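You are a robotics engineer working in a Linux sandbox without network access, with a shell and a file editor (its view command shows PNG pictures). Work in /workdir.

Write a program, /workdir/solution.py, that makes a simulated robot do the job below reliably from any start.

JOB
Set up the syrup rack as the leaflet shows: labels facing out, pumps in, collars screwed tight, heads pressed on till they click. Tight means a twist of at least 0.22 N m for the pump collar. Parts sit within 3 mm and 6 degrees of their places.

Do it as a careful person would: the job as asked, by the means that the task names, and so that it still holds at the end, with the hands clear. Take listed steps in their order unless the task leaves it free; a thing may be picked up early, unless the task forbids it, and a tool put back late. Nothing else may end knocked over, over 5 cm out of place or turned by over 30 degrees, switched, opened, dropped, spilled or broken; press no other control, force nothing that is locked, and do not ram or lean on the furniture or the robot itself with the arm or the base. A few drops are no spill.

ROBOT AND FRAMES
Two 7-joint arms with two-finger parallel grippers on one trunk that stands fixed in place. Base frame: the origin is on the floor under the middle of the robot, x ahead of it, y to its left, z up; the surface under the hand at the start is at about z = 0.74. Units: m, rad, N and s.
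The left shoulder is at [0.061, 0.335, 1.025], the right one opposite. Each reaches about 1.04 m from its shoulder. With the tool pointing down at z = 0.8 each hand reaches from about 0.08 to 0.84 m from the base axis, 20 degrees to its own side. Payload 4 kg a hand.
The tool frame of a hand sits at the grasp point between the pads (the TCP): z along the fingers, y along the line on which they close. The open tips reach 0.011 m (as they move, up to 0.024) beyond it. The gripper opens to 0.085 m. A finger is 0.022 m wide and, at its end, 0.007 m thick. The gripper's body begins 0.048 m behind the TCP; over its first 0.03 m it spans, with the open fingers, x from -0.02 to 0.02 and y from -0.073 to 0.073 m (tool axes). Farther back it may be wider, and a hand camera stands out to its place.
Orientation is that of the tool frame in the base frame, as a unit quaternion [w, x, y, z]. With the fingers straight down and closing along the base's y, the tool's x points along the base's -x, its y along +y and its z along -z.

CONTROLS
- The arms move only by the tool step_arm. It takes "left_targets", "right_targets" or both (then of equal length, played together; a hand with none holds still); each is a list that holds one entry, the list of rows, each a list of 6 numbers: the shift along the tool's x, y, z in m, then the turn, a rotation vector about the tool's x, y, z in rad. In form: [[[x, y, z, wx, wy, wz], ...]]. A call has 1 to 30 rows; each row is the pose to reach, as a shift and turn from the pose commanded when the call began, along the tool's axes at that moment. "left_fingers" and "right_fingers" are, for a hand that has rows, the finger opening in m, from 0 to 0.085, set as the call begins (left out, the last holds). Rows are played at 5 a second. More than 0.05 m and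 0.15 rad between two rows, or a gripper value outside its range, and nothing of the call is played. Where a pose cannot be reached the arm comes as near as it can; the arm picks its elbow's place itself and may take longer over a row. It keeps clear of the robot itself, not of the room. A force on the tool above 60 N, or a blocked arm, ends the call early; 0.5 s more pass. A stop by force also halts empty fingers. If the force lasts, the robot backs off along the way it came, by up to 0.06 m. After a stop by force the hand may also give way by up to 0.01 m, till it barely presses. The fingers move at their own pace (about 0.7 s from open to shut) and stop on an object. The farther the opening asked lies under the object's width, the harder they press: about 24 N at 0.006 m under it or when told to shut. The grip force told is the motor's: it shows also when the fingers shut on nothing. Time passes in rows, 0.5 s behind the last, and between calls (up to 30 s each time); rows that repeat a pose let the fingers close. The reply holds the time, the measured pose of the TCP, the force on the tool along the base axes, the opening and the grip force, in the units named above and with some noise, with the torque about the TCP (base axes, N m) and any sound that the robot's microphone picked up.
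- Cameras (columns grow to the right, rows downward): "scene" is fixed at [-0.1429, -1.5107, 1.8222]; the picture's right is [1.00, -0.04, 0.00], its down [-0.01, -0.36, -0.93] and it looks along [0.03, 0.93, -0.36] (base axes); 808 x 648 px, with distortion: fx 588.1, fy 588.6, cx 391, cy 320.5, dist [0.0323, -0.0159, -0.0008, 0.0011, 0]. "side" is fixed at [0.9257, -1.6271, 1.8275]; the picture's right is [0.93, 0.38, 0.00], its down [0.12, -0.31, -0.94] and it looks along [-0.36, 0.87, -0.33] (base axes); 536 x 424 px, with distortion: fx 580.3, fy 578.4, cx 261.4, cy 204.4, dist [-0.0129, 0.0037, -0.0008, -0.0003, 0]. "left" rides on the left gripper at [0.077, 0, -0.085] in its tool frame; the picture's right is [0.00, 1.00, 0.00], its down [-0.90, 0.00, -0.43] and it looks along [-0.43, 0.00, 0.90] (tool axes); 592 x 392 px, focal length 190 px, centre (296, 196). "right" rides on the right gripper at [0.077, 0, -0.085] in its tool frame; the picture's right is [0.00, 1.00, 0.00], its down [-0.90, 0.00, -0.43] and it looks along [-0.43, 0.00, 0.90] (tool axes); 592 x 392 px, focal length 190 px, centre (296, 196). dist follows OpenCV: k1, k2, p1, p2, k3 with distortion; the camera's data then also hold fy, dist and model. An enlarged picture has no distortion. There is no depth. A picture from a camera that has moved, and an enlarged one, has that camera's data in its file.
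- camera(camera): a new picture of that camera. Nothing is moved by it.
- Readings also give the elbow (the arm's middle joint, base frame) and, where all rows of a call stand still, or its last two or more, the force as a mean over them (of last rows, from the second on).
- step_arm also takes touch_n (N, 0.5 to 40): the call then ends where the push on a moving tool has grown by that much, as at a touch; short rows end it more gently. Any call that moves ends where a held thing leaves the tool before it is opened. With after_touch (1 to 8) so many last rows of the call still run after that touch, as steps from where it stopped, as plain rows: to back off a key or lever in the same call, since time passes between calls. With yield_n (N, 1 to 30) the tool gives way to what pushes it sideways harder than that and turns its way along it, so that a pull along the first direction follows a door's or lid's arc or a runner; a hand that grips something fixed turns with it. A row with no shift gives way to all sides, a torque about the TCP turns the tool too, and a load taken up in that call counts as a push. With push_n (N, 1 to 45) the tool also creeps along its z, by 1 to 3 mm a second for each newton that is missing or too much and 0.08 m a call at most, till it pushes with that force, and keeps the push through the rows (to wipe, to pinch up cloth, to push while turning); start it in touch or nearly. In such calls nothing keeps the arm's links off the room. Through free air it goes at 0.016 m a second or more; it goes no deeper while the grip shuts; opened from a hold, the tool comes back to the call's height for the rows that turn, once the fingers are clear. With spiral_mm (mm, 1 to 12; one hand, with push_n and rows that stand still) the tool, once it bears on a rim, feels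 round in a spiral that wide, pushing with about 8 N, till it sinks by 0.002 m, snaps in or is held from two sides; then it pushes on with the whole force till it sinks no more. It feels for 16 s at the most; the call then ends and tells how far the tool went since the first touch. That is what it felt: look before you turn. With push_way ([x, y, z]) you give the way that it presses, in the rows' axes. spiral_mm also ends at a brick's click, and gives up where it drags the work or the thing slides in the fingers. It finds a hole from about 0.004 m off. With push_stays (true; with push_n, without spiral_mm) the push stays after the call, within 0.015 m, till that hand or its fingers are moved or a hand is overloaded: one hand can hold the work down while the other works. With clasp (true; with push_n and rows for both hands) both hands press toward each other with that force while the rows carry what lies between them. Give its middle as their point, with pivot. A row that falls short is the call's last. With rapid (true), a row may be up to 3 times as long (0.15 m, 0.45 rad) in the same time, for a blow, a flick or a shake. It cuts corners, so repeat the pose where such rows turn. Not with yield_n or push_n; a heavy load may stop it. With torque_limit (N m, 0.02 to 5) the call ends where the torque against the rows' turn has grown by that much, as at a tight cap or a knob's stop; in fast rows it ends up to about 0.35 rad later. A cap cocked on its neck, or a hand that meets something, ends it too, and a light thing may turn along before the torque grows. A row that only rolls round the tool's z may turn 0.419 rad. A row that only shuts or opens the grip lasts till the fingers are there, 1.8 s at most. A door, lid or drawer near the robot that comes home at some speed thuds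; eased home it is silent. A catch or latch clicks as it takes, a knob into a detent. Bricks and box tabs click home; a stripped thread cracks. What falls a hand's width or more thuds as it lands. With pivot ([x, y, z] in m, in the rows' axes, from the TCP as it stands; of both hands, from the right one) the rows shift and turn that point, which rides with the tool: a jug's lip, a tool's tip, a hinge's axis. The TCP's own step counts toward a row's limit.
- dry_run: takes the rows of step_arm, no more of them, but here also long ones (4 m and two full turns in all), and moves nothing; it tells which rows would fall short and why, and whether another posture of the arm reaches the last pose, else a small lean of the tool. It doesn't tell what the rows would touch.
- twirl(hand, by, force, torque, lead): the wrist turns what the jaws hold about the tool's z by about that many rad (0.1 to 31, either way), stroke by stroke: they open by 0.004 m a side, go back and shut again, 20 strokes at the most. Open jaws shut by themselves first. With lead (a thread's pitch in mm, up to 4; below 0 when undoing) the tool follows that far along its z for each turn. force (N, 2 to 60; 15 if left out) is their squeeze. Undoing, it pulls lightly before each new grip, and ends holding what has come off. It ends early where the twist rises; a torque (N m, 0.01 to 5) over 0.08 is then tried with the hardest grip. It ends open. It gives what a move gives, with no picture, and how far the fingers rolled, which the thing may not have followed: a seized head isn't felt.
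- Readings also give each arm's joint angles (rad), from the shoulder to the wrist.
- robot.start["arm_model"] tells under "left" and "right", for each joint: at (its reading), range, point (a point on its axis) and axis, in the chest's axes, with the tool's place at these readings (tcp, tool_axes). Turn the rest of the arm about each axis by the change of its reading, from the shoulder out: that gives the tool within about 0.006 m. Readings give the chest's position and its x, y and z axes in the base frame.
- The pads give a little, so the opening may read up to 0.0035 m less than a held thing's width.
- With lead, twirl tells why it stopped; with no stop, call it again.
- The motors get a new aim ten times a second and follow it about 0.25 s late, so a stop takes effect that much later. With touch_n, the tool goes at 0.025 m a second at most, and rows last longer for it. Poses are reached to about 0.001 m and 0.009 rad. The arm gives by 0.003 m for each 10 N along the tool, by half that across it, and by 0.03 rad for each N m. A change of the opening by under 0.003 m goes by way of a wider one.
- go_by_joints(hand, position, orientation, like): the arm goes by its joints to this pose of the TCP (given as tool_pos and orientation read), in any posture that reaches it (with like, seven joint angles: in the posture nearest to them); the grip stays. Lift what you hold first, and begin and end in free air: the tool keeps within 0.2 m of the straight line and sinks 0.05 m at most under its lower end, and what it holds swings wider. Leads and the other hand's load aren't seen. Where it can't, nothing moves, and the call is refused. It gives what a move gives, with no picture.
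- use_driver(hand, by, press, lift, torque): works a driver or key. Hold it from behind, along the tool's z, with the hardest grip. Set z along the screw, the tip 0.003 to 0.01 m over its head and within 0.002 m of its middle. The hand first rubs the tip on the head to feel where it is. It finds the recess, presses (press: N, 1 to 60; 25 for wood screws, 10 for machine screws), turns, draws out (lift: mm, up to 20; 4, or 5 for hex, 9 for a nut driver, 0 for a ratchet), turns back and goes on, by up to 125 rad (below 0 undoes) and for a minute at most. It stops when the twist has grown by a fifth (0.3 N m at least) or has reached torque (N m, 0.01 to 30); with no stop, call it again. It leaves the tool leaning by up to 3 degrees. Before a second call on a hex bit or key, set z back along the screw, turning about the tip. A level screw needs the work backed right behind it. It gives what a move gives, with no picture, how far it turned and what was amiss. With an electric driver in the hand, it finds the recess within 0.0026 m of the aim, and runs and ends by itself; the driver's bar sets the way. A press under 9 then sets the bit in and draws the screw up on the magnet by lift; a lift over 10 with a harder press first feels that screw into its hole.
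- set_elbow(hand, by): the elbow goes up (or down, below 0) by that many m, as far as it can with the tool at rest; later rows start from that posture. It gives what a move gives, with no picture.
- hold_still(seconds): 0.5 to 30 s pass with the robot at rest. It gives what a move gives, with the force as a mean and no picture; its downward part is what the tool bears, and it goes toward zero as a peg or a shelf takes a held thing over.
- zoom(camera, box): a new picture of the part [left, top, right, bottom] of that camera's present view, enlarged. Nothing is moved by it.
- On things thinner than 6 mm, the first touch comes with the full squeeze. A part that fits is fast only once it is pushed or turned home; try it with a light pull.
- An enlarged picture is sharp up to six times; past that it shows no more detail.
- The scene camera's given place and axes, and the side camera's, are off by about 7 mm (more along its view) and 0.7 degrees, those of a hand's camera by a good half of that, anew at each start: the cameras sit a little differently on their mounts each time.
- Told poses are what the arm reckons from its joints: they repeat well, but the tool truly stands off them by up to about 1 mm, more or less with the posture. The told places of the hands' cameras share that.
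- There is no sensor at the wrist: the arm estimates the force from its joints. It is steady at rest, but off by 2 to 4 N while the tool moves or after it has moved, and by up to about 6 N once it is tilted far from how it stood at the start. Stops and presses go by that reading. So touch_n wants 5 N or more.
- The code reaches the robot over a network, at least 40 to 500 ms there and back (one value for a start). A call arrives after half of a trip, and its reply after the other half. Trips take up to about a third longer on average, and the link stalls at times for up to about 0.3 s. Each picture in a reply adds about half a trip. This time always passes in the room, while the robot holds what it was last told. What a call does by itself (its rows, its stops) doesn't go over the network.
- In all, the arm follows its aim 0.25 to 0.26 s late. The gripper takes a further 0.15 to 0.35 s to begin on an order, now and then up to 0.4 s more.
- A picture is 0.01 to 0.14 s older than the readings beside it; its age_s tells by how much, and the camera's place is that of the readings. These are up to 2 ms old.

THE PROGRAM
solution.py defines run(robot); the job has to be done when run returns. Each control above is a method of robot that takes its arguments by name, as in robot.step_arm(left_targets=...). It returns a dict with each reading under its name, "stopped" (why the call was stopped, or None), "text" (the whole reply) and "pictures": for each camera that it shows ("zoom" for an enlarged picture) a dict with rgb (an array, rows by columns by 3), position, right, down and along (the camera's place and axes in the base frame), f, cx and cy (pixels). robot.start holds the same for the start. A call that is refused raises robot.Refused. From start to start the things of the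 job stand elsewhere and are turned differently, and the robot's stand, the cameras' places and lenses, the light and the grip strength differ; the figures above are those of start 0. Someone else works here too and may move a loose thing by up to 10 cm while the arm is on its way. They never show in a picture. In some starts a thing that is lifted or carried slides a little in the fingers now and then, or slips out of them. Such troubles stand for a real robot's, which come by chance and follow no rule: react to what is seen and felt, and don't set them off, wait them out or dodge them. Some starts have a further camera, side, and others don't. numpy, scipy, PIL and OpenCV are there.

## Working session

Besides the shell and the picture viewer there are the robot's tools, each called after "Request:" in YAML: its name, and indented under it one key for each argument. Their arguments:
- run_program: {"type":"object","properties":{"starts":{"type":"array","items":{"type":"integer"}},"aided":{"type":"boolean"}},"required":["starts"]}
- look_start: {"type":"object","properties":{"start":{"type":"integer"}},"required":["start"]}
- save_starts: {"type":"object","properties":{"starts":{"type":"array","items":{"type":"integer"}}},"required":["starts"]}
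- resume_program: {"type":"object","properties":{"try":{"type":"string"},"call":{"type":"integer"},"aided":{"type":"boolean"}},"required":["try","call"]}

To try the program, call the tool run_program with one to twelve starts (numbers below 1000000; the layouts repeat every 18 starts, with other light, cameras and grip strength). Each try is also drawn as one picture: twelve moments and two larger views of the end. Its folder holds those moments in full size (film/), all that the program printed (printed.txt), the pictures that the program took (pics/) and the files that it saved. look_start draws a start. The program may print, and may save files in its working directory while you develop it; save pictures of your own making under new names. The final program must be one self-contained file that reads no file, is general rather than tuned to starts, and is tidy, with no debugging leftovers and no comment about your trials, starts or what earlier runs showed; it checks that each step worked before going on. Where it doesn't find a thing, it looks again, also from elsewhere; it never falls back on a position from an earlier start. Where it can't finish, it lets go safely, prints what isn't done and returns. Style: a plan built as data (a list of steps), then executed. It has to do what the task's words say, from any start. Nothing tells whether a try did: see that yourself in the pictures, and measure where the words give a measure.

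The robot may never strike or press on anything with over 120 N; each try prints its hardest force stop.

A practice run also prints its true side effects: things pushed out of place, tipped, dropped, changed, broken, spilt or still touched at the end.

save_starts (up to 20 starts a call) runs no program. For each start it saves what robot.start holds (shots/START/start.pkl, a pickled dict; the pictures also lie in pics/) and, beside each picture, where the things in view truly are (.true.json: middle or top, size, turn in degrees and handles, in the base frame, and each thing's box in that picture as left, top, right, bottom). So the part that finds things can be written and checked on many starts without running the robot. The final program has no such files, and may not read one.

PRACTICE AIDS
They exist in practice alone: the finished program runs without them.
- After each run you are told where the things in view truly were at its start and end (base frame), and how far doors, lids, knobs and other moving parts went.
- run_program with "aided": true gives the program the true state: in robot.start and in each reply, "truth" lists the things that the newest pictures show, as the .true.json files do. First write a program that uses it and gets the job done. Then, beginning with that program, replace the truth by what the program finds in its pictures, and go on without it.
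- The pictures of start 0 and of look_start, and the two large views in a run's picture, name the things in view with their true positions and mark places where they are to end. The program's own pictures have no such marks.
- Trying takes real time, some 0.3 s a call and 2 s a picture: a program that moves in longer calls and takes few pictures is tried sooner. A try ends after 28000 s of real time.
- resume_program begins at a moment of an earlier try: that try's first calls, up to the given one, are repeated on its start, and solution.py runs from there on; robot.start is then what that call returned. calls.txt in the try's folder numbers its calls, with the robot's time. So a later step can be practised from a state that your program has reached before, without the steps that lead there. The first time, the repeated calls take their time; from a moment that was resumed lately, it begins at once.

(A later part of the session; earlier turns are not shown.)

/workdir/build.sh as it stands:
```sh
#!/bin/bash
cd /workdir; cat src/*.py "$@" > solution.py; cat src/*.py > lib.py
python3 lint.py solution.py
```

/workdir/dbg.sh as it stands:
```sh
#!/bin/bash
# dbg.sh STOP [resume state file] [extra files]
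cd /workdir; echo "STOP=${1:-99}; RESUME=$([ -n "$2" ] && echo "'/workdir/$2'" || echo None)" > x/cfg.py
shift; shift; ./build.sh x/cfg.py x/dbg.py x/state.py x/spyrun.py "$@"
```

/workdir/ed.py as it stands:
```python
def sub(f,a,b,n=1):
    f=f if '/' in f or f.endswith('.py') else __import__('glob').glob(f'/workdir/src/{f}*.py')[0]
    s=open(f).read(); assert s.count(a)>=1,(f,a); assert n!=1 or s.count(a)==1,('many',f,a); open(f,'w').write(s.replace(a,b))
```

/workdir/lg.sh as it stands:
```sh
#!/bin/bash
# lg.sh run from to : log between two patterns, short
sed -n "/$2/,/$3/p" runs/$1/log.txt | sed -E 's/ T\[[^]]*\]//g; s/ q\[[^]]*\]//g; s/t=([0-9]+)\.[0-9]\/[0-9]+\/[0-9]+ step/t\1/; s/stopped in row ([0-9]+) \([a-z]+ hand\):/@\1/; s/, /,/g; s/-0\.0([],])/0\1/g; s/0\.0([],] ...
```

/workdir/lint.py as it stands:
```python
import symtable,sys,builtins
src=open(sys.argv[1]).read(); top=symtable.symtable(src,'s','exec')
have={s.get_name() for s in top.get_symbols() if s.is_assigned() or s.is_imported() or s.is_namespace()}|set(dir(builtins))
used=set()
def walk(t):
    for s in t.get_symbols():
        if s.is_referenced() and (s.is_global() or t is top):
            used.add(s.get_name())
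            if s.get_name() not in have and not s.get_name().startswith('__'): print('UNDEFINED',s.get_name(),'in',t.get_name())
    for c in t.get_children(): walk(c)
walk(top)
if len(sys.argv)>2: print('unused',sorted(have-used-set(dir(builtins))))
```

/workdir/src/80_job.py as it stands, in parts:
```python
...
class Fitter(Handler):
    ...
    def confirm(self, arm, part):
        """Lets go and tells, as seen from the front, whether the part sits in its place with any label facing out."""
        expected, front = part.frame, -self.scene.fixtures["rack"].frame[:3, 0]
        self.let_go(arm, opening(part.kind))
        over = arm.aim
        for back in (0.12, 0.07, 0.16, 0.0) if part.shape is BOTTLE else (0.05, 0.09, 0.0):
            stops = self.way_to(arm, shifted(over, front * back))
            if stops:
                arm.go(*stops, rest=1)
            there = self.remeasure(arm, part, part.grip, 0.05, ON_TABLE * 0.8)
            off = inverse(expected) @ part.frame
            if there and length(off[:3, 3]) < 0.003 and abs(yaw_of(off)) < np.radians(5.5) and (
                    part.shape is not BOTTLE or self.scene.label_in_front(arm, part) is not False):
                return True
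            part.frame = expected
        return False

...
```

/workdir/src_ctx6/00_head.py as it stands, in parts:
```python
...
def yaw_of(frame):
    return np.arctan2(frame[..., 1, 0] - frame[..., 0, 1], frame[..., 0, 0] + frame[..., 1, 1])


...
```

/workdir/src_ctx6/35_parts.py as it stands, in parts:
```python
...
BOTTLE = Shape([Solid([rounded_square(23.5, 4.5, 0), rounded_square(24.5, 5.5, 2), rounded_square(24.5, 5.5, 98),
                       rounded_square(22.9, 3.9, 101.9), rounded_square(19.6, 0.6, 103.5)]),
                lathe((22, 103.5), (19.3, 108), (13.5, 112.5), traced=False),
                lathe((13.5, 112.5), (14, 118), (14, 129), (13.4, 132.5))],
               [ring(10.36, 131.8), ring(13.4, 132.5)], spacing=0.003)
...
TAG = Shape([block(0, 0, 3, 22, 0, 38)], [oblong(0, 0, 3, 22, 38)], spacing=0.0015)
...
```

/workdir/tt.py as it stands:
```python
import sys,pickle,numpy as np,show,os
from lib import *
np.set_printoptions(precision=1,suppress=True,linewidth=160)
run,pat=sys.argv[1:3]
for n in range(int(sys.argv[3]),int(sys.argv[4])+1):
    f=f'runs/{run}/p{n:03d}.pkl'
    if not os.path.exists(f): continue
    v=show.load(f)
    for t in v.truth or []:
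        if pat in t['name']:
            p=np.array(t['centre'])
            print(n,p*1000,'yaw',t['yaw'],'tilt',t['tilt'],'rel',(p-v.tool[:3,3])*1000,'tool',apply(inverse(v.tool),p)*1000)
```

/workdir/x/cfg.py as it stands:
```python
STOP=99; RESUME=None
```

```bash
cd /workdir; grep -n -B12 -A4 "tag 0.35" runs/019_start36/log.txt | cut -c1-200 | tail -40; cat sh2.py
```

```text
1662-1305 zoom right 2.8
1663-    measure_load None tag 1.00 [0.1, -0.0, 0.2, 0.0, -0.0, 0.0]
1664-1306 zoom right 1.4
1665-    remeasure True rack 0.93 [0.0, 0.0, 0.0, 0.0, 0.0, 0.0]
1666-1307 t=2465.2/5684/202 step R=4 | [0.6887,0.0147,0.8301] F[-1.8,0.8,0.1] T[-0.29,-0.17,0.05] g0.0439/28.5 q[0.5,0.9,-0.3,1.4,1.3,0.6,-1.7]
1667-1308 t=2466.5/5688/202 step R=2 | [0.6887,0.0151,0.8291] F[-1.7,0.9,0.2] T[-0.26,-0.11,0.02] g0.0439/28.9 q[0.5,0.9,-0.2,1.4,1.3,0.6,-1.7]
1668-1309 t=2468.2/5693/202 step touch_n=8 R=4 | [0.6888,0.0145,0.8155] F[-1.9,-0.1,1.1] T[-0.18,-0.04,0.04] g0.0439/28.7 q[0.5,0.9,-0.2,1.4,1.3,0.6,-1.7] stopped in row 4 (right hand): TOUCH
1669-1310 t=2469.6/5695/202 step touch_n=8 R=2 | [0.6887,0.0148,0.8155] F[-1.9,0.0,1.0] T[-0.18,-0.05,-0.04] g0.0439/28.6 q[0.5,0.9,-0.2,1.4,1.3,0.6,-1.7] stopped in row 2 (right hand): TOUCH
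1670-1311 t=2471.1/5699/202 step R=1 Rfingers=0.055 | [0.6887,0.0148,0.8154] F[-0.8,-0.2,0.5] T[-0.16,0.01,-0.05] g0.0548/0.0 q[0.5,0.9,-0.2,1.4,1.3,0.6,-1.7]
1671-1312 t=2472.5/5701/202 step R=3 | [0.6889,0.0148,0.8699] F[-0.7,0.9,-0.1] T[-0.29,-0.1,-0.06] g0.0548/0.0 q[0.5,0.9,-0.3,1.4,1.2,0.7,-1.6]
1672-1313 t=2473.9/5703/202 step R=3 | [0.6387,0.015,0.8698] F[-1.0,1.0,0.0] T[-0.21,-0.01,-0.1] g0.0548/0.0 q[0.6,0.8,-0.3,1.6,1.3,0.6,-1.7]
1673-1314 zoom right 4.1
1674:    remeasure False tag 0.36 [-1.6, -0.7, -0.0, 0.0, -0.0, 0.1] tag 0.35 [-0.0, -1.0, -0.0, 0.0, -0.0, -0.1] tag 0.35 [-0.0, -0.0, -0.0, 0.0, -0.0, -0.0]
1675-1315 t=2475.7/5707/202 step R=2 | [0.599,0.0149,0.871] F[-1.0,-0.1,0.4] T[-0.21,0.05,0.09] g0.0548/0.0 q[0.6,0.7,-0.3,1.7,1.3,0.7,-1.8]
1676-1316 zoom right 4.3
1677-    remeasure False tag 0.25 [-0.3, -0.4, -0.0, 0.0, -0.0, 0.3] tag 0.26 [-0.0, 0.0, -0.0, 0.0, -0.0, 0.1] tag 0.25 [0.0, -0.0, -0.0, 0.0, -0.0, 0.0]
1678-1317 t=2477.7/5711/202 step R=3 | [0.6894,0.0151,0.8701] F[-2.3,0.0,0.6] T[-0.19,-0.23,0.13] g0.0548/0.0 q[0.5,0.9,-0.3,1.4,1.2,0.7,-1.5]
import sys,pickle,cv2,show
ims=[]
for a in sys.argv[3:]:
    if ':' in a: d,a=a.split(':'); r,s=d.split('_')
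    im=pickle.load(open(f'runs/{int(r):03d}_start{s}/p{int(a):03d}.pkl','rb'))[0]['rgb'].copy(); cv2.putText(im,s+':'+a,(3,20),0,0.7,(255,255,0),2); ims.append(im)
show.grid(ims,int(sys.argv[1]),sc=float(sys.argv[2]))
```

```bash
cd /workdir; python3 sh2.py 3 0.7 19_36:1314 1316 1318 20_48:358 360 362; python3 tt.py 019_start36 "cherry tag" 1300 1320; python3 tt.py 019_start36 "mint tag" 1300 1320 | tail -3
```

```text
1305 [-289.  212.    3.] yaw -99.0 tilt 90 rel [-924.9  197.5 -827.9] tool [-1238.4  -205.7    62.7]
1306 [-289.  212.    3.] yaw -99.0 tilt 90 rel [-925.   197.6 -827.9] tool [-1238.5  -205.5    62.8]
1314 [-289.  212.    3.] yaw -99.0 tilt 90 rel [-928.5  197.1 -866.7] tool [-1266.6  -197.6    94. ]
1316 [-289.  212.    3.] yaw -99.0 tilt 90 rel [-888.5  197.6 -867.5] tool [-1235.9  -198.    119.5]
1318 [-289.  212.    3.] yaw -99.0 tilt 90 rel [-978.7  197.4 -866.5] tool [-1305.6  -198.1    63.1]
1314 [591.  52. 743.] yaw -117.0 tilt 90 rel [ -48.5   37.1 -126.7] tool [-117.1  -37.3   68.4]
1316 [591.  52. 743.] yaw -117.0 tilt 90 rel [  -8.5   37.6 -127.5] tool [-86.5 -37.8  94. ]
1318 [591.  52. 743.] yaw -117.0 tilt 90 rel [ -98.7   37.4 -126.5] tool [-156.2  -37.6   36.9]
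```

View /workdir/v/a.png

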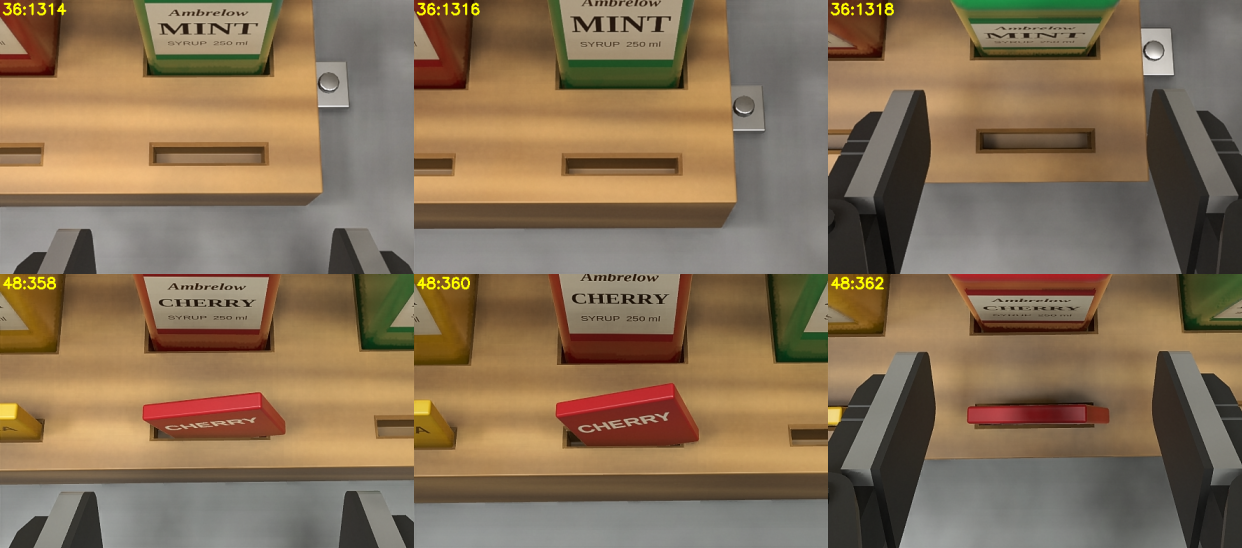

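```bash
cd /workdir; cat > t.py <<'EOF'
from ed import sub
sub('80','''        over = arm.aim
        for back in (0.12, 0.07, 0.16, 0.0) if part.shape is BOTTLE else (0.05, 0.09, 0.0):
''','''        over, play = arm.aim, np.radians(3 if part.shape is TAG else 5.5)
        for back in {BOTTLE: (0.12, 0.07, 0.16, 0.0), TAG: (0.05, 0.09, 0.07)}.get(part.shape, (0.05, 0.09, 0.0)):
''')
sub('80','abs(yaw_of(off)) < np.radians(5.5) and (','abs(yaw_of(off)) < play and (')
EOF
python3 t.py; ./build.sh; cat fk.sh; timeout 280 ./fk.sh 2>&1 | tail -20
```

```text
#!/bin/bash
python3 fake.py runs/015_start{0,9}/s00.pkl runs/016_start{1,2,8}/s00.pkl runs/017_start{3,4,6}/s00.pkl > o1.txt 2>&1 & python3 fake.py runs/017_start{10,11,12,13,14,15,16}/s00.pkl > o2.txt 2>&1; wait; cat o1.txt o2.txt | grep -v "^   J[lr]\|bottle . cost 1" | sed -E 's/([0-9]\.[0-9]{3})[0-9]/\1/g; s/ 0.740 / /g; s/ t0.0//g; s/runs.0.._//; s/.s00.pkl//' | cut -c1-130
   che.bottle l cost 6.7 lean 24 take -44 put 40 sway -0 STAGE(0.717 0.459 y-144)(0.820 0.330 y-60) 
   head l cost 7.1 lean 24 take -24 put -90 sway -0 STAGE(0.551 -0.283 y166)(0.440 -0.010 y100) 
   head r cost 14.5 lean 12 take 16 put 38 sway -10 STAGE(0.810 -0.206 y-12)(0.620 0.110 y10) 
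== start4 t=926 calls=421 cpu=9
   head r cost 7.9 lean 24 take -15 put 70 sway -0 STAGE(0.572 -0.313 y-175)(0.520 -0.190 y-90) 
== start6 t=941 calls=431 cpu=16
   min.bottle l cost 6.8 lean 30 take 30 put -70 sway -0 STAGE(0.818 0.519 y-160)(0.440 0.130 y100) 
   head l cost 6.8 lean 24 take -14 put -80 sway -0 STAGE(0.566 -0.031 y146)(0.500 -0.030 y80) 
   head r cost 12.6 lean 20 take -14 put 94 sway -17 STAGE(0.865 -0.137 y142)(0.440 -0.070 y-110) 
== start10 t=879 calls=399 cpu=6
== start11 t=857 calls=398 cpu=6
== start12 t=924 calls=420 cpu=9
   min.bottle l cost 6.9 lean 24 take 40 put -80 sway -0 STAGE(0.715 0.464 y-150)(0.400 0.010 y90) 
   head r cost 7.2 lean 24 take 17 put 100 sway -0 STAGE(0.828 -0.251 y-173)(0.400 0.010 y-90) 
== start13 t=892 calls=409 cpu=6
   NOTKEPT (0.589 0.237 1.080 y-69 t144.0) [ 0.6  1.   0.9  0.5 -0.1  2.1 -1.9] 
== start14 t=888 calls=407 cpu=8
== start15 t=891 calls=407 cpu=9
   head r cost 10.3 lean 18 take 63 put 110 sway -0 STAGE(0.788 -0.213 y-147)(0.400 0.070 y-100) 
== start16 t=873 calls=404 cpu=6
```

```bash
cd /workdir; ./dbg.sh 99; tail -5 solution.py
```

```text
    def added(old,sc,p): N('ADD',nm(p)+at(p.frame)) if sc.upset else 0; return old(sc,p)
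    def examine(old,f,k,fl,p): N('EXAMINE',k.name,fl,p.round(3)); return old(f,k,fl,p)
    hook(Scene,'add',added); hook(Handler,'examine',examine)
    try: _run(spy)
    except KeyboardInterrupt: pass
```

Request:
run_program:
  starts: [60,61,62,63,64,65,66,67,68,69,70,71]
  aided: false

```text
start 60: the program ran to its end; ended at 1079 s after 659 calls; force stops 0; side effects: none; picture: runs/021_start60/film.png
truly, at the start (base frame, m): caramel bottle middle [0.585, 0.409, 0.806], turned -175.0 degrees; pump stem middle [0.66, -0.115, 0.83], turned -90.0 degrees; caramel tag middle [0.535, 0.141, 0.763], turned -90.0 degrees; banana bottle middle [0.702, 0.455, 0.806], turned -53.0 degrees; pump stem middle [0.66, -0.175, 0.83], turned -90.0 degrees; banana tag middle [0.535, 0.297, 0.763], turned -90.0 degrees; cherry bottle middle [0.423, 0.257, 0.806], turned 88.0 degrees; pump stem middle [0.73, -0.115, 0.83], turned -90.0 degrees; cherry tag middle [0.535, 0.063, 0.763], turned -90.0 degrees; mint bottle middle [0.821, 0.52, 0.806], turned 110.0 degrees; pump stem middle [0.73, -0.175, 0.83], turned -90.0 degrees; mint tag middle [0.535, 0.219, 0.763], turned -90.0 degrees; pump collar middle [0.791, 0.397, 0.749], turned -134.0 degrees; pump head middle [0.578, -0.039, 0.752], turned 58.0 degrees; pump collar middle [0.49, -0.047, 0.749], turned -39.0 degrees; pump head middle [0.878, -0.146, 0.752], turned 51.0 degrees
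truly, at the end (base frame, m): caramel bottle middle [0.758, 0.285, 0.812], turned -90.0 degrees; pump stem middle [0.758, 0.104, 0.841], turned -91.0 degrees; caramel tag middle [0.698, 0.285, 0.781], turned -90.0 degrees; banana bottle middle [0.758, 0.194, 0.812], turned -90.0 degrees; pump stem middle [0.757, 0.015, 0.841], turned -93.0 degrees; banana tag middle [0.698, 0.195, 0.781], turned -90.0 degrees; cherry bottle middle [0.758, 0.105, 0.812], turned -91.0 degrees; pump stem middle [0.758, 0.285, 0.841], turned -87.0 degrees; cherry tag middle [0.698, 0.105, 0.781], turned -90.0 degrees; mint bottle middle [0.758, 0.014, 0.812], turned -90.0 degrees; pump stem middle [0.757, 0.194, 0.841], turned -91.0 degrees; mint tag middle [0.698, 0.015, 0.781], turned -90.0 degrees; pump collar middle [0.758, 0.285, 0.875], turned -155.0 degrees; pump head middle [0.744, 0.104, 0.925], turned -89.0 degrees; pump collar middle [0.758, 0.105, 0.875], turned -70.0 degrees; pump head middle [0.743, 0.015, 0.925], turned -90.0 degrees
The rack is set up.

start 61: the program ran to its end; ended at 1190 s after 716 calls; force stops 0; side effects: none; picture: runs/021_start61/film.png
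truly, at the start (base frame, m): caramel bottle middle [0.404, 0.102, 0.806], turned -109.0 degrees; pump stem middle [0.66, -0.265, 0.83], turned -90.0 degrees; caramel tag middle [0.535, -0.009, 0.763], turned -90.0 degrees; banana bottle middle [0.548, 0.329, 0.806], turned 104.0 degrees; pump stem middle [0.66, -0.325, 0.83], turned -90.0 degrees; banana tag middle [0.535, 0.147, 0.763], turned -90.0 degrees; cherry bottle middle [0.61, 0.089, 0.806], turned -55.0 degrees; pump stem middle [0.73, -0.265, 0.83], turned -90.0 degrees; cherry tag middle [0.535, -0.087, 0.763], turned -90.0 degrees; mint bottle middle [0.657, 0.249, 0.806], turned 141.0 degrees; pump stem middle [0.73, -0.325, 0.83], turned -90.0 degrees; mint tag middle [0.535, 0.069, 0.763], turned -90.0 degrees; pump collar middle [0.824, 0.375, 0.749], turned -60.0 degrees; pump head middle [0.608, -0.014, 0.752], turned 57.0 degrees; pump collar middle [0.424, -0.083, 0.749], turned 99.0 degrees; pump head middle [0.39, -0.255, 0.752], turned 152.0 degrees
truly, at the end (base frame, m): caramel bottle middle [0.758, 0.135, 0.812], turned -91.0 degrees; pump stem middle [0.758, 0.136, 0.841], turned -94.0 degrees; caramel tag middle [0.698, 0.136, 0.781], turned -90.0 degrees; banana bottle middle [0.758, 0.045, 0.812], turned -90.0 degrees; pump stem middle [0.758, -0.135, 0.841], turned -91.0 degrees; banana tag middle [0.698, 0.045, 0.781], turned -90.0 degrees; cherry bottle middle [0.758, -0.045, 0.812], turned -90.0 degrees; pump stem middle [0.758, -0.045, 0.841], turned -95.0 degrees; cherry tag middle [0.698, -0.045, 0.781], turned -90.0 degrees; mint bottle middle [0.758, -0.135, 0.812], turned -92.0 degrees; pump stem middle [0.758, 0.045, 0.841], turned -93.0 degrees; mint tag middle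 [0.698, -0.135, 0.781], turned -90.0 degrees; pump collar middle [0.758, 0.135, 0.875], turned -82.0 degrees; pump head middle [0.744, -0.045, 0.925], turned -90.0 degrees; pump collar middle [0.758, 0.045, 0.875], turned 71.0 degrees; pump head middle [0.743, 0.045, 0.925], turned -90.0 degrees
Not done: head of the mint syrup

start 62: the program ran to its end; ended at 1405 s after 869 calls; force stops 0; side effects: none; picture: runs/021_start62/film.png
truly, at the start (base frame, m): caramel bottle middle [0.311, -0.017, 0.806], turned -67.0 degrees; pump stem middle [0.61, -0.415, 0.83], turned -90.0 degrees; caramel tag middle [0.485, -0.159, 0.763], turned -90.0 degrees; banana bottle middle [0.707, 0.147, 0.806], turned 171.0 degrees; pump stem middle [0.61, -0.475, 0.83], turned -90.0 degrees; banana tag middle [0.485, -0.003, 0.763], turned -90.0 degrees; cherry bottle middle [0.425, 0.245, 0.806], turned 135.0 degrees; pump stem middle [0.68, -0.415, 0.83], turned -90.0 degrees; cherry tag middle [0.485, -0.237, 0.763], turned -90.0 degrees; mint bottle middle [0.621, 0.16, 0.806], turned 177.0 degrees; pump stem middle [0.68, -0.475, 0.83], turned -90.0 degrees; mint tag middle [0.485, -0.081, 0.763], turned -90.0 degrees; pump collar middle [0.808, 0.289, 0.749], turned 18.0 degrees; pump head middle [0.427, -0.31, 0.752], turned -73.0 degrees; pump collar middle [0.705, 0.335, 0.749], turned -121.0 degrees; pump head middle [0.553, -0.103, 0.752], turned 7.0 degrees
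truly, at the end (base frame, m): caramel bottle middle [0.708, -0.015, 0.812], turned -90.0 degrees; pump stem middle [0.708, -0.285, 0.841], turned -92.0 degrees; caramel tag middle [0.648, -0.015, 0.781], turned 90.0 degrees; banana bottle middle [0.708, -0.105, 0.812], turned -91.0 degrees; pump stem middle [0.708, -0.195, 0.841], turned -90.0 degrees; banana tag middle [0.648, -0.105, 0.781], turned -90.0 degrees; cherry bottle middle [0.708, -0.195, 0.812], turned -90.0 degrees; pump stem middle [0.708, -0.014, 0.841], turned -93.0 degrees; cherry tag middle [0.648, -0.194, 0.781], turned -90.0 degrees; mint bottle middle [0.708, -0.285, 0.812], turned -91.0 degrees; pump stem middle [0.708, -0.105, 0.841], turned -93.0 degrees; mint tag middle [0.648, -0.285, 0.781], turned -90.0 degrees; pump collar middle [0.708, -0.285, 0.875], turned -14.0 degrees; pump head middle [0.694, -0.014, 0.925], turned -90.0 degrees; pump collar middle [0.708, -0.195, 0.875], turned 158.0 degrees; pump head middle [0.693, -0.284, 0.925], turned -90.0 degrees
bottle of the banana syrup: the bottle slipped straight down
bottle of the banana syrup: stopped in row 1 (right hand): the held thing left the tool; the commanded pose is now the measured one
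bottle of the cherry syrup: the bottle slipped out of the fingers
bottle of the mint syrup: the bottle slipped straight down
bottle of the mint syrup: stopped in row 1 (left hand): the held thing left the tool; the commanded pose is now the measured one
stem of the caramel syrup: the head is not where it was seen
head of the caramel syrup: the head is not where it was seen
head of the caramel syrup: the head is not where it was seen
head of the caramel syrup: the head is not where it was seen
tag of the caramel syrup: the tag is askew
The rack is set up.

start 63: the program ran to its end; ended at 1978 s after 1041 calls; force stops 0; side effects: none; picture: runs/021_start63/film.png
truly, at the start (base frame, m): caramel bottle middle [0.642, 0.359, 0.806], turned 164.0 degrees; pump stem middle [0.66, -0.265, 0.83], turned -90.0 degrees; caramel tag middle [0.535, -0.009, 0.763], turned -90.0 degrees; banana bottle middle [0.739, 0.436, 0.806], turned -121.0 degrees; pump stem middle [0.66, -0.325, 0.83], turned -90.0 degrees; banana tag middle [0.535, 0.147, 0.763], turned -90.0 degrees; cherry bottle middle [0.723, 0.276, 0.806], turned 47.0 degrees; pump stem middle [0.73, -0.265, 0.83], turned -90.0 degrees; cherry tag middle [0.535, -0.087, 0.763], turned -90.0 degrees; mint bottle middle [0.482, 0.241, 0.806], turned 174.0 degrees; pump stem middle [0.73, -0.325, 0.83], turned -90.0 degrees; mint tag middle [0.535, 0.069, 0.763], turned -90.0 degrees; pump collar middle [0.814, 0.314, 0.749], turned 52.0 degrees; pump head middle [0.662, -0.071, 0.752], turned -10.0 degrees; pump collar middle [0.433, -0.023, 0.749], turned -24.0 degrees; pump head middle [0.628, 0.012, 0.752], turned 163.0 degrees
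truly, at the end (base frame, m): caramel bottle middle [0.758, 0.135, 0.812], turned -91.0 degrees; pump stem middle [0.758, 0.136, 0.841], turned -88.0 degrees; caramel tag middle [0.698, 0.135, 0.781], turned -90.0 degrees; banana bottle middle [0.758, 0.045, 0.812], turned -90.0 degrees; pump stem middle [0.758, -0.135, 0.841], turned -81.0 degrees; banana tag middle [0.698, 0.045, 0.781], turned -90.0 degrees; cherry bottle middle [0.758, -0.045, 0.812], turned -90.0 degrees; pump stem middle [0.758, -0.045, 0.841], turned -92.0 degrees; cherry tag middle [0.698, -0.045, 0.781], turned -90.0 degrees; mint bottle middle [0.758, -0.135, 0.812], turned -91.0 degrees; pump stem middle [0.759, 0.046, 0.841], turned -92.0 degrees; mint tag middle [0.698, -0.135, 0.781], turned -90.0 degrees; pump collar middle [0.758, 0.135, 0.875], turned 42.0 degrees; pump head middle [0.744, -0.135, 0.925], turned -90.0 degrees; pump collar middle [0.758, -0.045, 0.875], turned -125.0 degrees; pump head middle [0.744, 0.046, 0.925], turned -90.0 degrees
bottle of the banana syrup: the bottle slipped out of the fingers
collar of the cherry syrup: the collar slipped straight down
collar of the mint syrup: the collar is blocked
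collar of the mint syrup: the collar is blocked
collar of the mint syrup: the collar is blocked
collar of the mint syrup: the collar is blocked
collar of the mint syrup: the collar is blocked
collar of the mint syrup: the collar is blocked
collar of the mint syrup: the collar is not where it was seen
collar of the mint syrup: the collar is not where it was seen
collar of the mint syrup: the collar is not where it was seen
collar of the mint syrup: no free way for the right hand
collar of the mint syrup: the collar is not where it was seen
collar of the mint syrup: no free way for the right hand
collar of the mint syrup: the collar is not where it was seen
collar of the mint syrup: no free way for the right hand
collar of the mint syrup: the collar is not where it was seen
collar of the mint syrup: the collar is blocked
collar of the mint syrup: the collar is blocked
collar of the mint syrup: the collar is blocked
collar of the mint syrup: the collar is blocked
collar of the mint syrup: the collar is not where it was seen
head of the cherry syrup: the head slipped out of the fingers
head of the mint syrup: the head is not where it was seen
The rack is set up.

start 64: the program ran to its end; ended at 1396 s after 745 calls; force stops 0; side effects: none; picture: runs/021_start64/film.png
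truly, at the start (base frame, m): caramel bottle middle [0.587, 0.297, 0.806], turned 177.0 degrees; pump stem middle [0.61, -0.265, 0.83], turned -90.0 degrees; caramel tag middle [0.485, -0.009, 0.763], turned -90.0 degrees; banana bottle middle [0.689, 0.296, 0.806], turned 33.0 degrees; pump stem middle [0.61, -0.325, 0.83], turned -90.0 degrees; banana tag middle [0.485, 0.147, 0.763], turned -90.0 degrees; cherry bottle middle [0.591, 0.422, 0.806], turned -48.0 degrees; pump stem middle [0.68, -0.265, 0.83], turned -90.0 degrees; cherry tag middle [0.485, -0.087, 0.763], turned -90.0 degrees; mint bottle middle [0.435, 0.225, 0.806], turned -126.0 degrees; pump stem middle [0.68, -0.325, 0.83], turned -90.0 degrees; mint tag middle [0.485, 0.069, 0.763], turned -90.0 degrees; pump collar middle [0.773, 0.411, 0.749], turned -165.0 degrees; pump head middle [0.379, -0.1, 0.752], turned 118.0 degrees; pump collar middle [0.365, 0.133, 0.749], turned -163.0 degrees; pump head middle [0.46, -0.333, 0.752], turned 60.0 degrees
truly, at the end (base frame, m): caramel bottle middle [0.708, 0.135, 0.812], turned -90.0 degrees; pump stem middle [0.708, 0.136, 0.841], turned -95.0 degrees; caramel tag middle [0.648, 0.136, 0.781], turned -90.0 degrees; banana bottle middle [0.708, 0.046, 0.812], turned -90.0 degrees; pump stem middle [0.708, -0.045, 0.841], turned -90.0 degrees; banana tag middle [0.648, 0.045, 0.781], turned -90.0 degrees; cherry bottle middle [0.708, -0.045, 0.812], turned -90.0 degrees; pump stem middle [0.707, 0.046, 0.841], turned -90.0 degrees; cherry tag middle [0.648, -0.045, 0.781], turned -90.0 degrees; mint bottle middle [0.708, -0.135, 0.812], turned -91.0 degrees; pump stem middle [0.708, -0.135, 0.841], turned -91.0 degrees; mint tag middle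 [0.648, -0.134, 0.781], turned -90.0 degrees; pump collar middle [0.708, 0.046, 0.875], turned 162.0 degrees; pump head middle [0.693, 0.046, 0.926], turned -91.0 degrees; pump collar middle [0.708, -0.135, 0.875], turned -177.0 degrees; pump head middle [0.694, -0.135, 0.926], turned -90.0 degrees
collar of the caramel syrup: the collar does not come tight
The rack is set up.

start 65: the program ran to its end; ended at 1249 s after 681 calls; force stops 0; side effects: none; picture: runs/021_start65/film.png
truly, at the start (base frame, m): caramel bottle middle [0.59, 0.318, 0.806], turned -48.0 degrees; pump stem middle [0.61, -0.165, 0.83], turned -90.0 degrees; caramel tag middle [0.485, 0.091, 0.763], turned -90.0 degrees; banana bottle middle [0.6, 0.528, 0.806], turned 35.0 degrees; pump stem middle [0.61, -0.225, 0.83], turned -90.0 degrees; banana tag middle [0.485, 0.247, 0.763], turned -90.0 degrees; cherry bottle middle [0.714, 0.42, 0.806], turned -15.0 degrees; pump stem middle [0.68, -0.165, 0.83], turned -90.0 degrees; cherry tag middle [0.485, 0.013, 0.763], turned -90.0 degrees; mint bottle middle [0.602, 0.414, 0.806], turned -109.0 degrees; pump stem middle [0.68, -0.225, 0.83], turned -90.0 degrees; mint tag middle [0.485, 0.169, 0.763], turned -90.0 degrees; pump collar middle [0.38, 0.23, 0.749], turned -89.0 degrees; pump head middle [0.394, 0.144, 0.752], turned 93.0 degrees; pump collar middle [0.557, 0.037, 0.749], turned -169.0 degrees; pump head middle [0.377, -0.036, 0.752], turned 23.0 degrees
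truly, at the end (base frame, m): caramel bottle middle [0.708, 0.234, 0.812], turned -90.0 degrees; pump stem middle [0.708, 0.146, 0.841], turned -91.0 degrees; caramel tag middle [0.648, 0.235, 0.781], turned -90.0 degrees; banana bottle middle [0.708, 0.145, 0.812], turned -90.0 degrees; pump stem middle [0.708, -0.036, 0.841], turned -92.0 degrees; banana tag middle [0.648, 0.145, 0.781], turned -90.0 degrees; cherry bottle middle [0.708, 0.055, 0.812], turned -91.0 degrees; pump stem middle [0.708, 0.234, 0.841], turned -81.0 degrees; cherry tag middle [0.648, 0.055, 0.781], turned -90.0 degrees; mint bottle middle [0.708, -0.036, 0.812], turned -90.0 degrees; pump stem middle [0.709, 0.055, 0.841], turned -93.0 degrees; mint tag middle [0.648, -0.035, 0.781], turned -90.0 degrees; pump collar middle [0.708, -0.036, 0.875], turned -176.0 degrees; pump head middle [0.694, -0.036, 0.925], turned -90.0 degrees; pump collar middle [0.708, 0.145, 0.875], turned 159.0 degrees; pump head middle [0.693, 0.146, 0.925], turned -90.0 degrees
collar of the cherry syrup: the collar slipped straight down
collar of the cherry syrup: the collar is not where it was seen
head of the mint syrup: the head was not gripped
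The rack is set up.

start 66: the program ran to its end; ended at 1118 s after 707 calls; force stops 0; side effects: none; picture: runs/021_start66/film.png
truly, at the start (base frame, m): caramel bottle middle [0.537, 0.279, 0.806], turned 66.0 degrees; pump stem middle [0.61, -0.215, 0.83], turned -90.0 degrees; caramel tag middle [0.485, 0.041, 0.763], turned -90.0 degrees; banana bottle middle [0.703, 0.328, 0.806], turned -137.0 degrees; pump stem middle [0.61, -0.275, 0.83], turned -90.0 degrees; banana tag middle [0.485, 0.197, 0.763], turned -90.0 degrees; cherry bottle middle [0.486, 0.401, 0.806], turned -153.0 degrees; pump stem middle [0.68, -0.215, 0.83], turned -90.0 degrees; cherry tag middle [0.485, -0.037, 0.763], turned -90.0 degrees; mint bottle middle [0.718, 0.465, 0.806], turned -150.0 degrees; pump stem middle [0.68, -0.275, 0.83], turned -90.0 degrees; mint tag middle [0.485, 0.119, 0.763], turned -90.0 degrees; pump collar middle [0.331, 0.233, 0.749], turned -4.0 degrees; pump head middle [0.429, -0.147, 0.752], turned -61.0 degrees; pump collar middle [0.555, -0.131, 0.749], turned 70.0 degrees; pump head middle [0.525, -0.263, 0.752], turned -116.0 degrees
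truly, at the end (base frame, m): caramel bottle middle [0.708, 0.185, 0.812], turned -90.0 degrees; pump stem middle [0.708, -0.085, 0.841], turned -109.0 degrees; caramel tag middle [0.648, 0.185, 0.781], turned -90.0 degrees; banana bottle middle [0.708, 0.095, 0.812], turned -90.0 degrees; pump stem middle [0.708, 0.004, 0.841], turned -82.0 degrees; banana tag middle [0.648, 0.095, 0.781], turned -90.0 degrees; cherry bottle middle [0.708, 0.004, 0.812], turned -90.0 degrees; pump stem middle [0.708, 0.096, 0.841], turned -95.0 degrees; cherry tag middle [0.648, 0.005, 0.781], turned -90.0 degrees; mint bottle middle [0.708, -0.085, 0.812], turned -90.0 degrees; pump stem middle [0.709, 0.185, 0.841], turned -92.0 degrees; mint tag middle [0.648, -0.085, 0.781], turned -90.0 degrees; pump collar middle [0.708, -0.085, 0.875], turned -54.0 degrees; pump head middle [0.694, 0.096, 0.925], turned -89.0 degrees; pump collar middle [0.708, 0.185, 0.875], turned 70.0 degrees; pump head middle [0.694, 0.185, 0.925], turned -90.0 degrees
stem of the caramel syrup: the head is not where it was seen
stem of the cherry syrup: the stem does not go in
The rack is set up.

start 67: the program ran to its end; ended at 1135 s after 681 calls; force stops 0; side effects: none; picture: runs/021_start67/film.png
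truly, at the start (base frame, m): caramel bottle middle [0.514, 0.304, 0.806], turned 74.0 degrees; pump stem middle [0.66, -0.265, 0.83], turned -90.0 degrees; caramel tag middle [0.535, -0.009, 0.763], turned -90.0 degrees; banana bottle middle [0.709, 0.329, 0.806], turned 70.0 degrees; pump stem middle [0.66, -0.325, 0.83], turned -90.0 degrees; banana tag middle [0.535, 0.147, 0.763], turned -90.0 degrees; cherry bottle middle [0.522, 0.433, 0.806], turned 154.0 degrees; pump stem middle [0.73, -0.265, 0.83], turned -90.0 degrees; cherry tag middle [0.535, -0.087, 0.763], turned -90.0 degrees; mint bottle middle [0.611, 0.234, 0.806], turned 81.0 degrees; pump stem middle [0.73, -0.325, 0.83], turned -90.0 degrees; mint tag middle [0.535, 0.069, 0.763], turned -90.0 degrees; pump collar middle [0.619, 0.056, 0.749], turned 167.0 degrees; pump head middle [0.609, -0.03, 0.752], turned 21.0 degrees; pump collar middle [0.842, 0.266, 0.749], turned -40.0 degrees; pump head middle [0.452, -0.075, 0.752], turned -23.0 degrees
truly, at the end (base frame, m): caramel bottle middle [0.758, 0.135, 0.812], turned -91.0 degrees; pump stem middle [0.758, 0.135, 0.841], turned -83.0 degrees; caramel tag middle [0.698, 0.136, 0.781], turned -90.0 degrees; banana bottle middle [0.758, 0.045, 0.812], turned -91.0 degrees; pump stem middle [0.758, -0.134, 0.841], turned -90.0 degrees; banana tag middle [0.698, 0.046, 0.781], turned -90.0 degrees; cherry bottle middle [0.758, -0.044, 0.812], turned -91.0 degrees; pump stem middle [0.758, -0.044, 0.841], turned -89.0 degrees; cherry tag middle [0.698, -0.045, 0.781], turned -90.0 degrees; mint bottle middle [0.758, -0.134, 0.812], turned -91.0 degrees; pump stem middle [0.758, 0.046, 0.841], turned -91.0 degrees; mint tag middle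 [0.698, -0.134, 0.781], turned -90.0 degrees; pump collar middle [0.758, 0.135, 0.875], turned 128.0 degrees; pump head middle [0.744, -0.134, 0.925], turned -90.0 degrees; pump collar middle [0.758, -0.134, 0.875], turned 176.0 degrees; pump head middle [0.743, -0.044, 0.925], turned -90.0 degrees
collar of the caramel syrup: the collar is not where it was seen
collar of the mint syrup: the collar slipped out of the fingers
The rack is set up.

start 68: the program ran to its end; ended at 1297 s after 643 calls; force stops 0; side effects: none; picture: runs/021_start68/film.png
truly, at the start (base frame, m): caramel bottle middle [0.636, 0.383, 0.806], turned -128.0 degrees; pump stem middle [0.66, -0.215, 0.83], turned -90.0 degrees; caramel tag middle [0.535, 0.041, 0.763], turned -90.0 degrees; banana bottle middle [0.598, 0.199, 0.806], turned 121.0 degrees; pump stem middle [0.66, -0.275, 0.83], turned -90.0 degrees; banana tag middle [0.535, 0.197, 0.763], turned -90.0 degrees; cherry bottle middle [0.77, 0.542, 0.806], turned -120.0 degrees; pump stem middle [0.73, -0.215, 0.83], turned -90.0 degrees; cherry tag middle [0.535, -0.037, 0.763], turned -90.0 degrees; mint bottle middle [0.629, 0.108, 0.806], turned -42.0 degrees; pump stem middle [0.73, -0.275, 0.83], turned -90.0 degrees; mint tag middle [0.535, 0.119, 0.763], turned -90.0 degrees; pump collar middle [0.879, 0.33, 0.749], turned -161.0 degrees; pump head middle [0.6, -0.251, 0.752], turned -5.0 degrees; pump collar middle [0.429, 0.099, 0.749], turned 105.0 degrees; pump head middle [0.611, 0.013, 0.752], turned -121.0 degrees
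truly, at the end (base frame, m): caramel bottle middle [0.758, 0.184, 0.812], turned -90.0 degrees; pump stem middle [0.758, 0.184, 0.841], turned -91.0 degrees; caramel tag middle [0.698, 0.185, 0.781], turned -90.0 degrees; banana bottle middle [0.758, 0.095, 0.812], turned -90.0 degrees; pump stem middle [0.758, 0.005, 0.841], turned -94.0 degrees; banana tag middle [0.698, 0.095, 0.781], turned -90.0 degrees; cherry bottle middle [0.758, 0.005, 0.812], turned -91.0 degrees; pump stem middle [0.758, 0.095, 0.841], turned -82.0 degrees; cherry tag middle [0.698, 0.005, 0.781], turned -90.0 degrees; mint bottle middle [0.758, -0.085, 0.812], turned -91.0 degrees; pump stem middle [0.758, -0.085, 0.841], turned -92.0 degrees; mint tag middle [0.698, -0.085, 0.781], turned -90.0 degrees; pump collar middle [0.758, 0.184, 0.875], turned -178.0 degrees; pump head middle [0.743, -0.085, 0.925], turned -90.0 degrees; pump collar middle [0.758, 0.005, 0.875], turned 86.0 degrees; pump head middle [0.743, 0.183, 0.925], turned -89.0 degrees
The rack is set up.

start 69: the program ran to its end; ended at 1948 s after 1108 calls; force stops 0; side effects: none; picture: runs/021_start69/film.png
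truly, at the start (base frame, m): caramel bottle middle [0.674, 0.333, 0.806], turned 87.0 degrees; pump stem middle [0.61, -0.215, 0.83], turned -90.0 degrees; caramel tag middle [0.485, 0.041, 0.763], turned -90.0 degrees; banana bottle middle [0.58, 0.376, 0.806], turned -29.0 degrees; pump stem middle [0.61, -0.275, 0.83], turned -90.0 degrees; banana tag middle [0.485, 0.197, 0.763], turned -90.0 degrees; cherry bottle middle [0.578, 0.473, 0.806], turned 2.0 degrees; pump stem middle [0.68, -0.215, 0.83], turned -90.0 degrees; cherry tag middle [0.485, -0.037, 0.763], turned -90.0 degrees; mint bottle middle [0.461, 0.458, 0.806], turned -78.0 degrees; pump stem middle [0.68, -0.275, 0.83], turned -90.0 degrees; mint tag middle [0.485, 0.119, 0.763], turned -90.0 degrees; pump collar middle [0.56, 0.166, 0.749], turned 79.0 degrees; pump head middle [0.554, -0.168, 0.752], turned 158.0 degrees; pump collar middle [0.353, 0.205, 0.749], turned 95.0 degrees; pump head middle [0.484, -0.143, 0.752], turned 150.0 degrees
truly, at the end (base frame, m): caramel bottle middle [0.708, 0.185, 0.812], turned -91.0 degrees; pump stem middle [0.708, 0.185, 0.841], turned -92.0 degrees; caramel tag middle [0.648, 0.185, 0.781], turned -90.0 degrees; banana bottle middle [0.708, 0.095, 0.812], turned -90.0 degrees; pump stem middle [0.708, 0.006, 0.841], turned -92.0 degrees; banana tag middle [0.648, 0.095, 0.781], turned -90.0 degrees; cherry bottle middle [0.708, 0.006, 0.812], turned -90.0 degrees; pump stem middle [0.708, 0.095, 0.841], turned -87.0 degrees; cherry tag middle [0.648, 0.005, 0.781], turned -90.0 degrees; mint bottle middle [0.708, -0.085, 0.812], turned -91.0 degrees; pump stem middle [0.708, -0.085, 0.841], turned -97.0 degrees; mint tag middle [0.648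, -0.085, 0.781], turned -90.0 degrees; pump collar middle [0.708, 0.185, 0.875], turned 25.0 degrees; pump head middle [0.694, 0.006, 0.926], turned -88.0 degrees; pump collar middle [0.708, -0.085, 0.875], turned 50.0 degrees; pump head middle [0.694, 0.185, 0.925], turned -90.0 degrees
collar of the caramel syrup: the collar does not come tight
collar of the caramel syrup: the collar does not come tight
collar of the mint syrup: the collar does not come tight
collar of the mint syrup: stopped in row 16 (right hand): the held thing left the tool; the commanded pose is now the measured one
collar of the mint syrup: stopped in row 17 (right hand): the held thing left the tool; the commanded pose is now the measured one
collar of the mint syrup: stopped in row 15 (right hand): the held thing left the tool; the commanded pose is now the measured one
collar of the mint syrup: stopped in row 16 (right hand): the held thing left the tool; the commanded pose is now the measured one
collar of the mint syrup: stopped in row 17 (right hand): the held thing left the tool; the commanded pose is now the measured one
Not done: collar of the caramel syrup

start 70: the program ran to its end; ended at 976 s after 624 calls; force stops 0; side effects: none; picture: runs/021_start70/film.png
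truly, at the start (base frame, m): caramel bottle middle [0.456, 0.118, 0.806], turned 114.0 degrees; pump stem middle [0.66, -0.265, 0.83], turned -90.0 degrees; caramel tag middle [0.535, -0.009, 0.763], turned -90.0 degrees; banana bottle middle [0.44, 0.225, 0.806], turned 49.0 degrees; pump stem middle [0.66, -0.325, 0.83], turned -90.0 degrees; banana tag middle [0.535, 0.147, 0.763], turned -90.0 degrees; cherry bottle middle [0.675, 0.35, 0.806], turned 36.0 degrees; pump stem middle [0.73, -0.265, 0.83], turned -90.0 degrees; cherry tag middle [0.535, -0.087, 0.763], turned -90.0 degrees; mint bottle middle [0.846, 0.47, 0.806], turned -80.0 degrees; pump stem middle [0.73, -0.325, 0.83], turned -90.0 degrees; mint tag middle [0.535, 0.069, 0.763], turned -90.0 degrees; pump collar middle [0.701, 0.269, 0.749], turned -24.0 degrees; pump head middle [0.592, 0.217, 0.752], turned 11.0 degrees; pump collar middle [0.616, -0.044, 0.749], turned 128.0 degrees; pump head middle [0.464, -0.165, 0.752], turned 20.0 degrees
truly, at the end (base frame, m): caramel bottle middle [0.758, 0.135, 0.812], turned -91.0 degrees; pump stem middle [0.758, 0.135, 0.841], turned -94.0 degrees; caramel tag middle [0.698, 0.135, 0.781], turned -90.0 degrees; banana bottle middle [0.758, 0.044, 0.812], turned -90.0 degrees; pump stem middle [0.757, -0.135, 0.841], turned -93.0 degrees; banana tag middle [0.698, 0.045, 0.781], turned -90.0 degrees; cherry bottle middle [0.758, -0.045, 0.812], turned -91.0 degrees; pump stem middle [0.758, -0.046, 0.841], turned -98.0 degrees; cherry tag middle [0.698, -0.045, 0.781], turned -90.0 degrees; mint bottle middle [0.758, -0.135, 0.812], turned -90.0 degrees; pump stem middle [0.758, 0.045, 0.841], turned -92.0 degrees; mint tag middle [0.698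, -0.135, 0.781], turned -90.0 degrees; pump collar middle [0.758, 0.044, 0.875], turned -56.0 degrees; pump head middle [0.743, -0.045, 0.925], turned -91.0 degrees; pump collar middle [0.758, 0.135, 0.875], turned 106.0 degrees; pump head middle [0.743, -0.135, 0.925], turned -91.0 degrees
The rack is set up.

start 71: the program ran to its end; ended at 1340 s after 768 calls; force stops 0; side effects: none; picture: runs/021_start71/film.png
truly, at the start (base frame, m): caramel bottle middle [0.64, 0.303, 0.806], turned -46.0 degrees; pump stem middle [0.61, -0.215, 0.83], turned -90.0 degrees; caramel tag middle [0.485, 0.041, 0.763], turned -90.0 degrees; banana bottle middle [0.386, 0.405, 0.806], turned -18.0 degrees; pump stem middle [0.61, -0.275, 0.83], turned -90.0 degrees; banana tag middle [0.485, 0.197, 0.763], turned -90.0 degrees; cherry bottle middle [0.805, 0.383, 0.806], turned -167.0 degrees; pump stem middle [0.68, -0.215, 0.83], turned -90.0 degrees; cherry tag middle [0.485, -0.037, 0.763], turned -90.0 degrees; mint bottle middle [0.483, 0.461, 0.806], turned -76.0 degrees; pump stem middle [0.68, -0.275, 0.83], turned -90.0 degrees; mint tag middle [0.485, 0.119, 0.763], turned -90.0 degrees; pump collar middle [0.566, 0.204, 0.749], turned -116.0 degrees; pump head middle [0.494, -0.353, 0.752], turned -91.0 degrees; pump collar middle [0.402, -0.028, 0.749], turned -104.0 degrees; pump head middle [0.56, -0.051, 0.752], turned 13.0 degrees
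truly, at the end (base frame, m): caramel bottle middle [0.708, 0.185, 0.812], turned -91.0 degrees; pump stem middle [0.708, 0.186, 0.841], turned -91.0 degrees; caramel tag middle [0.648, 0.185, 0.781], turned -90.0 degrees; banana bottle middle [0.708, 0.095, 0.812], turned -91.0 degrees; pump stem middle [0.708, 0.005, 0.841], turned -92.0 degrees; banana tag middle [0.648, 0.095, 0.781], turned -90.0 degrees; cherry bottle middle [0.708, 0.006, 0.812], turned -90.0 degrees; pump stem middle [0.708, 0.094, 0.841], turned -95.0 degrees; cherry tag middle [0.648, 0.006, 0.781], turned -90.0 degrees; mint bottle middle [0.708, -0.084, 0.812], turned -90.0 degrees; pump stem middle [0.708, -0.084, 0.841], turned -97.0 degrees; mint tag middle [0.648, -0.084, 0.781], turned -90.0 degrees; pump collar middle [0.708, 0.095, 0.875], turned -119.0 degrees; pump head middle [0.694, 0.094, 0.925], turned -90.0 degrees; pump collar middle [0.708, -0.084, 0.875], turned -126.0 degrees; pump head middle [0.694, -0.084, 0.925], turned -90.0 degrees
collar of the mint syrup: the collar does not come tight
The rack is set up.
```

```bash
cd /workdir
ls runs/021_start61 | grep -v "^p[0-9]"; cat runs/021_start61/printed.txt; ./lg.sh 021_start61 "STEP 15 " "STEP 16 " 200 | tail -30
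```

```text
calls.txt
film
film.png
log.txt
pics
printed.txt
s00.pkl
s01.pkl
s02.pkl
s03.pkl
s04.pkl
s05.pkl
s06.pkl
s07.pkl
s08.pkl
s09.pkl
s10.pkl
s11.pkl
s12.pkl
s13.pkl
s14.pkl
s15.pkl
s16.pkl
s17.pkl
s18.pkl
s19.pkl
solution.py
Not done: head of the mint syrup
583 t983 R=10 Rfingers=0.085 | [0.7895,-0.2893,1.0739] F[-0.5,0.2,0] g0.0851/0.1
585 t986 R=7 Rfingers=0.085 | [0.559,-0.2988,1.077] F[-0.9,1.5,0] g0.0851/0.0
587 t988 R=9 | [0.3599,-0.5698,1.0994] F[-0.7,1.2,-0.1] g0.0851/0.0
588 t992 L=14 Lfingers=0.085 | [0.6186,0.0405,1.0762] F[-1.1,1.7,0.1] g0.0847/0.1
590 t995 L=9 Lfingers=0.085 | [0.8383,0.3012,1.078] F[-1.7,0.3,1.0] g0.0847/0.0
592 t998 L=9 Lfingers=0.085 | [0.5578,0.4607,1.0794] F[-1.7,1.5,-0.1] g0.0847/0.0
594 t1001 L=11 Lfingers=0.085 | [0.3387,0.0603,1.0785] F[0,0.9,0.2] g0.0847/0.1
596 t1005 L=13 | [0.3605,0.57,1.1004] F[-1.9,-0.5,1.1] g0.0847/0.1
597 t1008 R=14 Rfingers=0.085 | [0.8596,-0.2591,1.076] F[-1.2,3.2,-0.7] g0.0851/0.0
599 t1012 R=14 | [0.3597,-0.5696,1.0983] F[-0.8,1.3,0] g0.0851/0.0
600 t1015 L=11 Lfingers=0.085 | [0.7193,0.361,1.079] F[-1.9,1.7,1.3] g0.0847/0.2
602 t1018 L=8 Lfingers=0.085 | [0.4285,0.2612,1.0796] F[-0.2,0.3,0.6] g0.0847/0.1
    STEP 15 head of the mint syrup call 603
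604 t1020 L=8 | [0.3597,0.5701,1.1002] F[0,-0.2,1.1] g0.0847/0.0
605 t1023 R=11 Rfingers=0.085 | [0.4291,-0.1384,1.079] F[-0.6,0.9,-1.2] g0.0851/0.2
607 t1026 R=10 Rfingers=0.085 | [0.7889,-0.2891,1.0788] F[-0.5,0.5,-0.3] g0.0851/0.0
609 t1029 R=7 Rfingers=0.085 | [0.5586,-0.2989,1.0794] F[0.3,0.7,-1.1] g0.0851/0.1
611 t1031 R=9 | [0.3604,-0.57,1.1002] F[-0.5,0.3,0.9] g0.0851/0.0
612 t1035 L=14 Lfingers=0.085 | [0.6187,0.0407,1.0791] F[-2.1,0.7,0.4] g0.0847/0.1
614 t1038 L=9 Lfingers=0.085 | [0.8388,0.3018,1.0796] F[-1.3,2.3,0.6] g0.0847/0.1
616 t1041 L=9 Lfingers=0.085 | [0.558,0.4608,1.08] F[-1.4,1.6,-0.3] g0.0847/0.0
618 t1044 L=11 Lfingers=0.085 | [0.3395,0.0601,1.0797] F[-0.7,0.9,-0.4] g0.0847/0.1
620 t1048 L=13 | [0.3587,0.5698,1.0997] F[-1.6,-0.4,0.9] g0.0847/0.0
621 t1051 R=14 Rfingers=0.085 | [0.8584,-0.2584,1.0793] F[-0.8,1.2,-0.7] g0.0851/0.1
623 t1055 R=14 | [0.3601,-0.5703,1.0999] F[-0.9,1.3,0.2] g0.0851/0.0
624 t1058 L=11 Lfingers=0.085 | [0.7189,0.362,1.0791] F[-1.3,1.5,1.6] g0.0847/0.1
626 t1061 L=8 Lfingers=0.085 | [0.4282,0.2611,1.0801] F[-0.3,2.3,-0.3] g0.0847/0.0
628 t1064 L=8 | [0.3596,0.5699,1.1006] F[-1.1,0.5,0.9] g0.0847/0.0
629 t1067 R=11 Rfingers=0.085 | [0.4294,-0.139,1.0797] F[-1.5,0.8,-0.6] g0.0851/0.1
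    STEP 16 tag of the caramel syrup call 630
```

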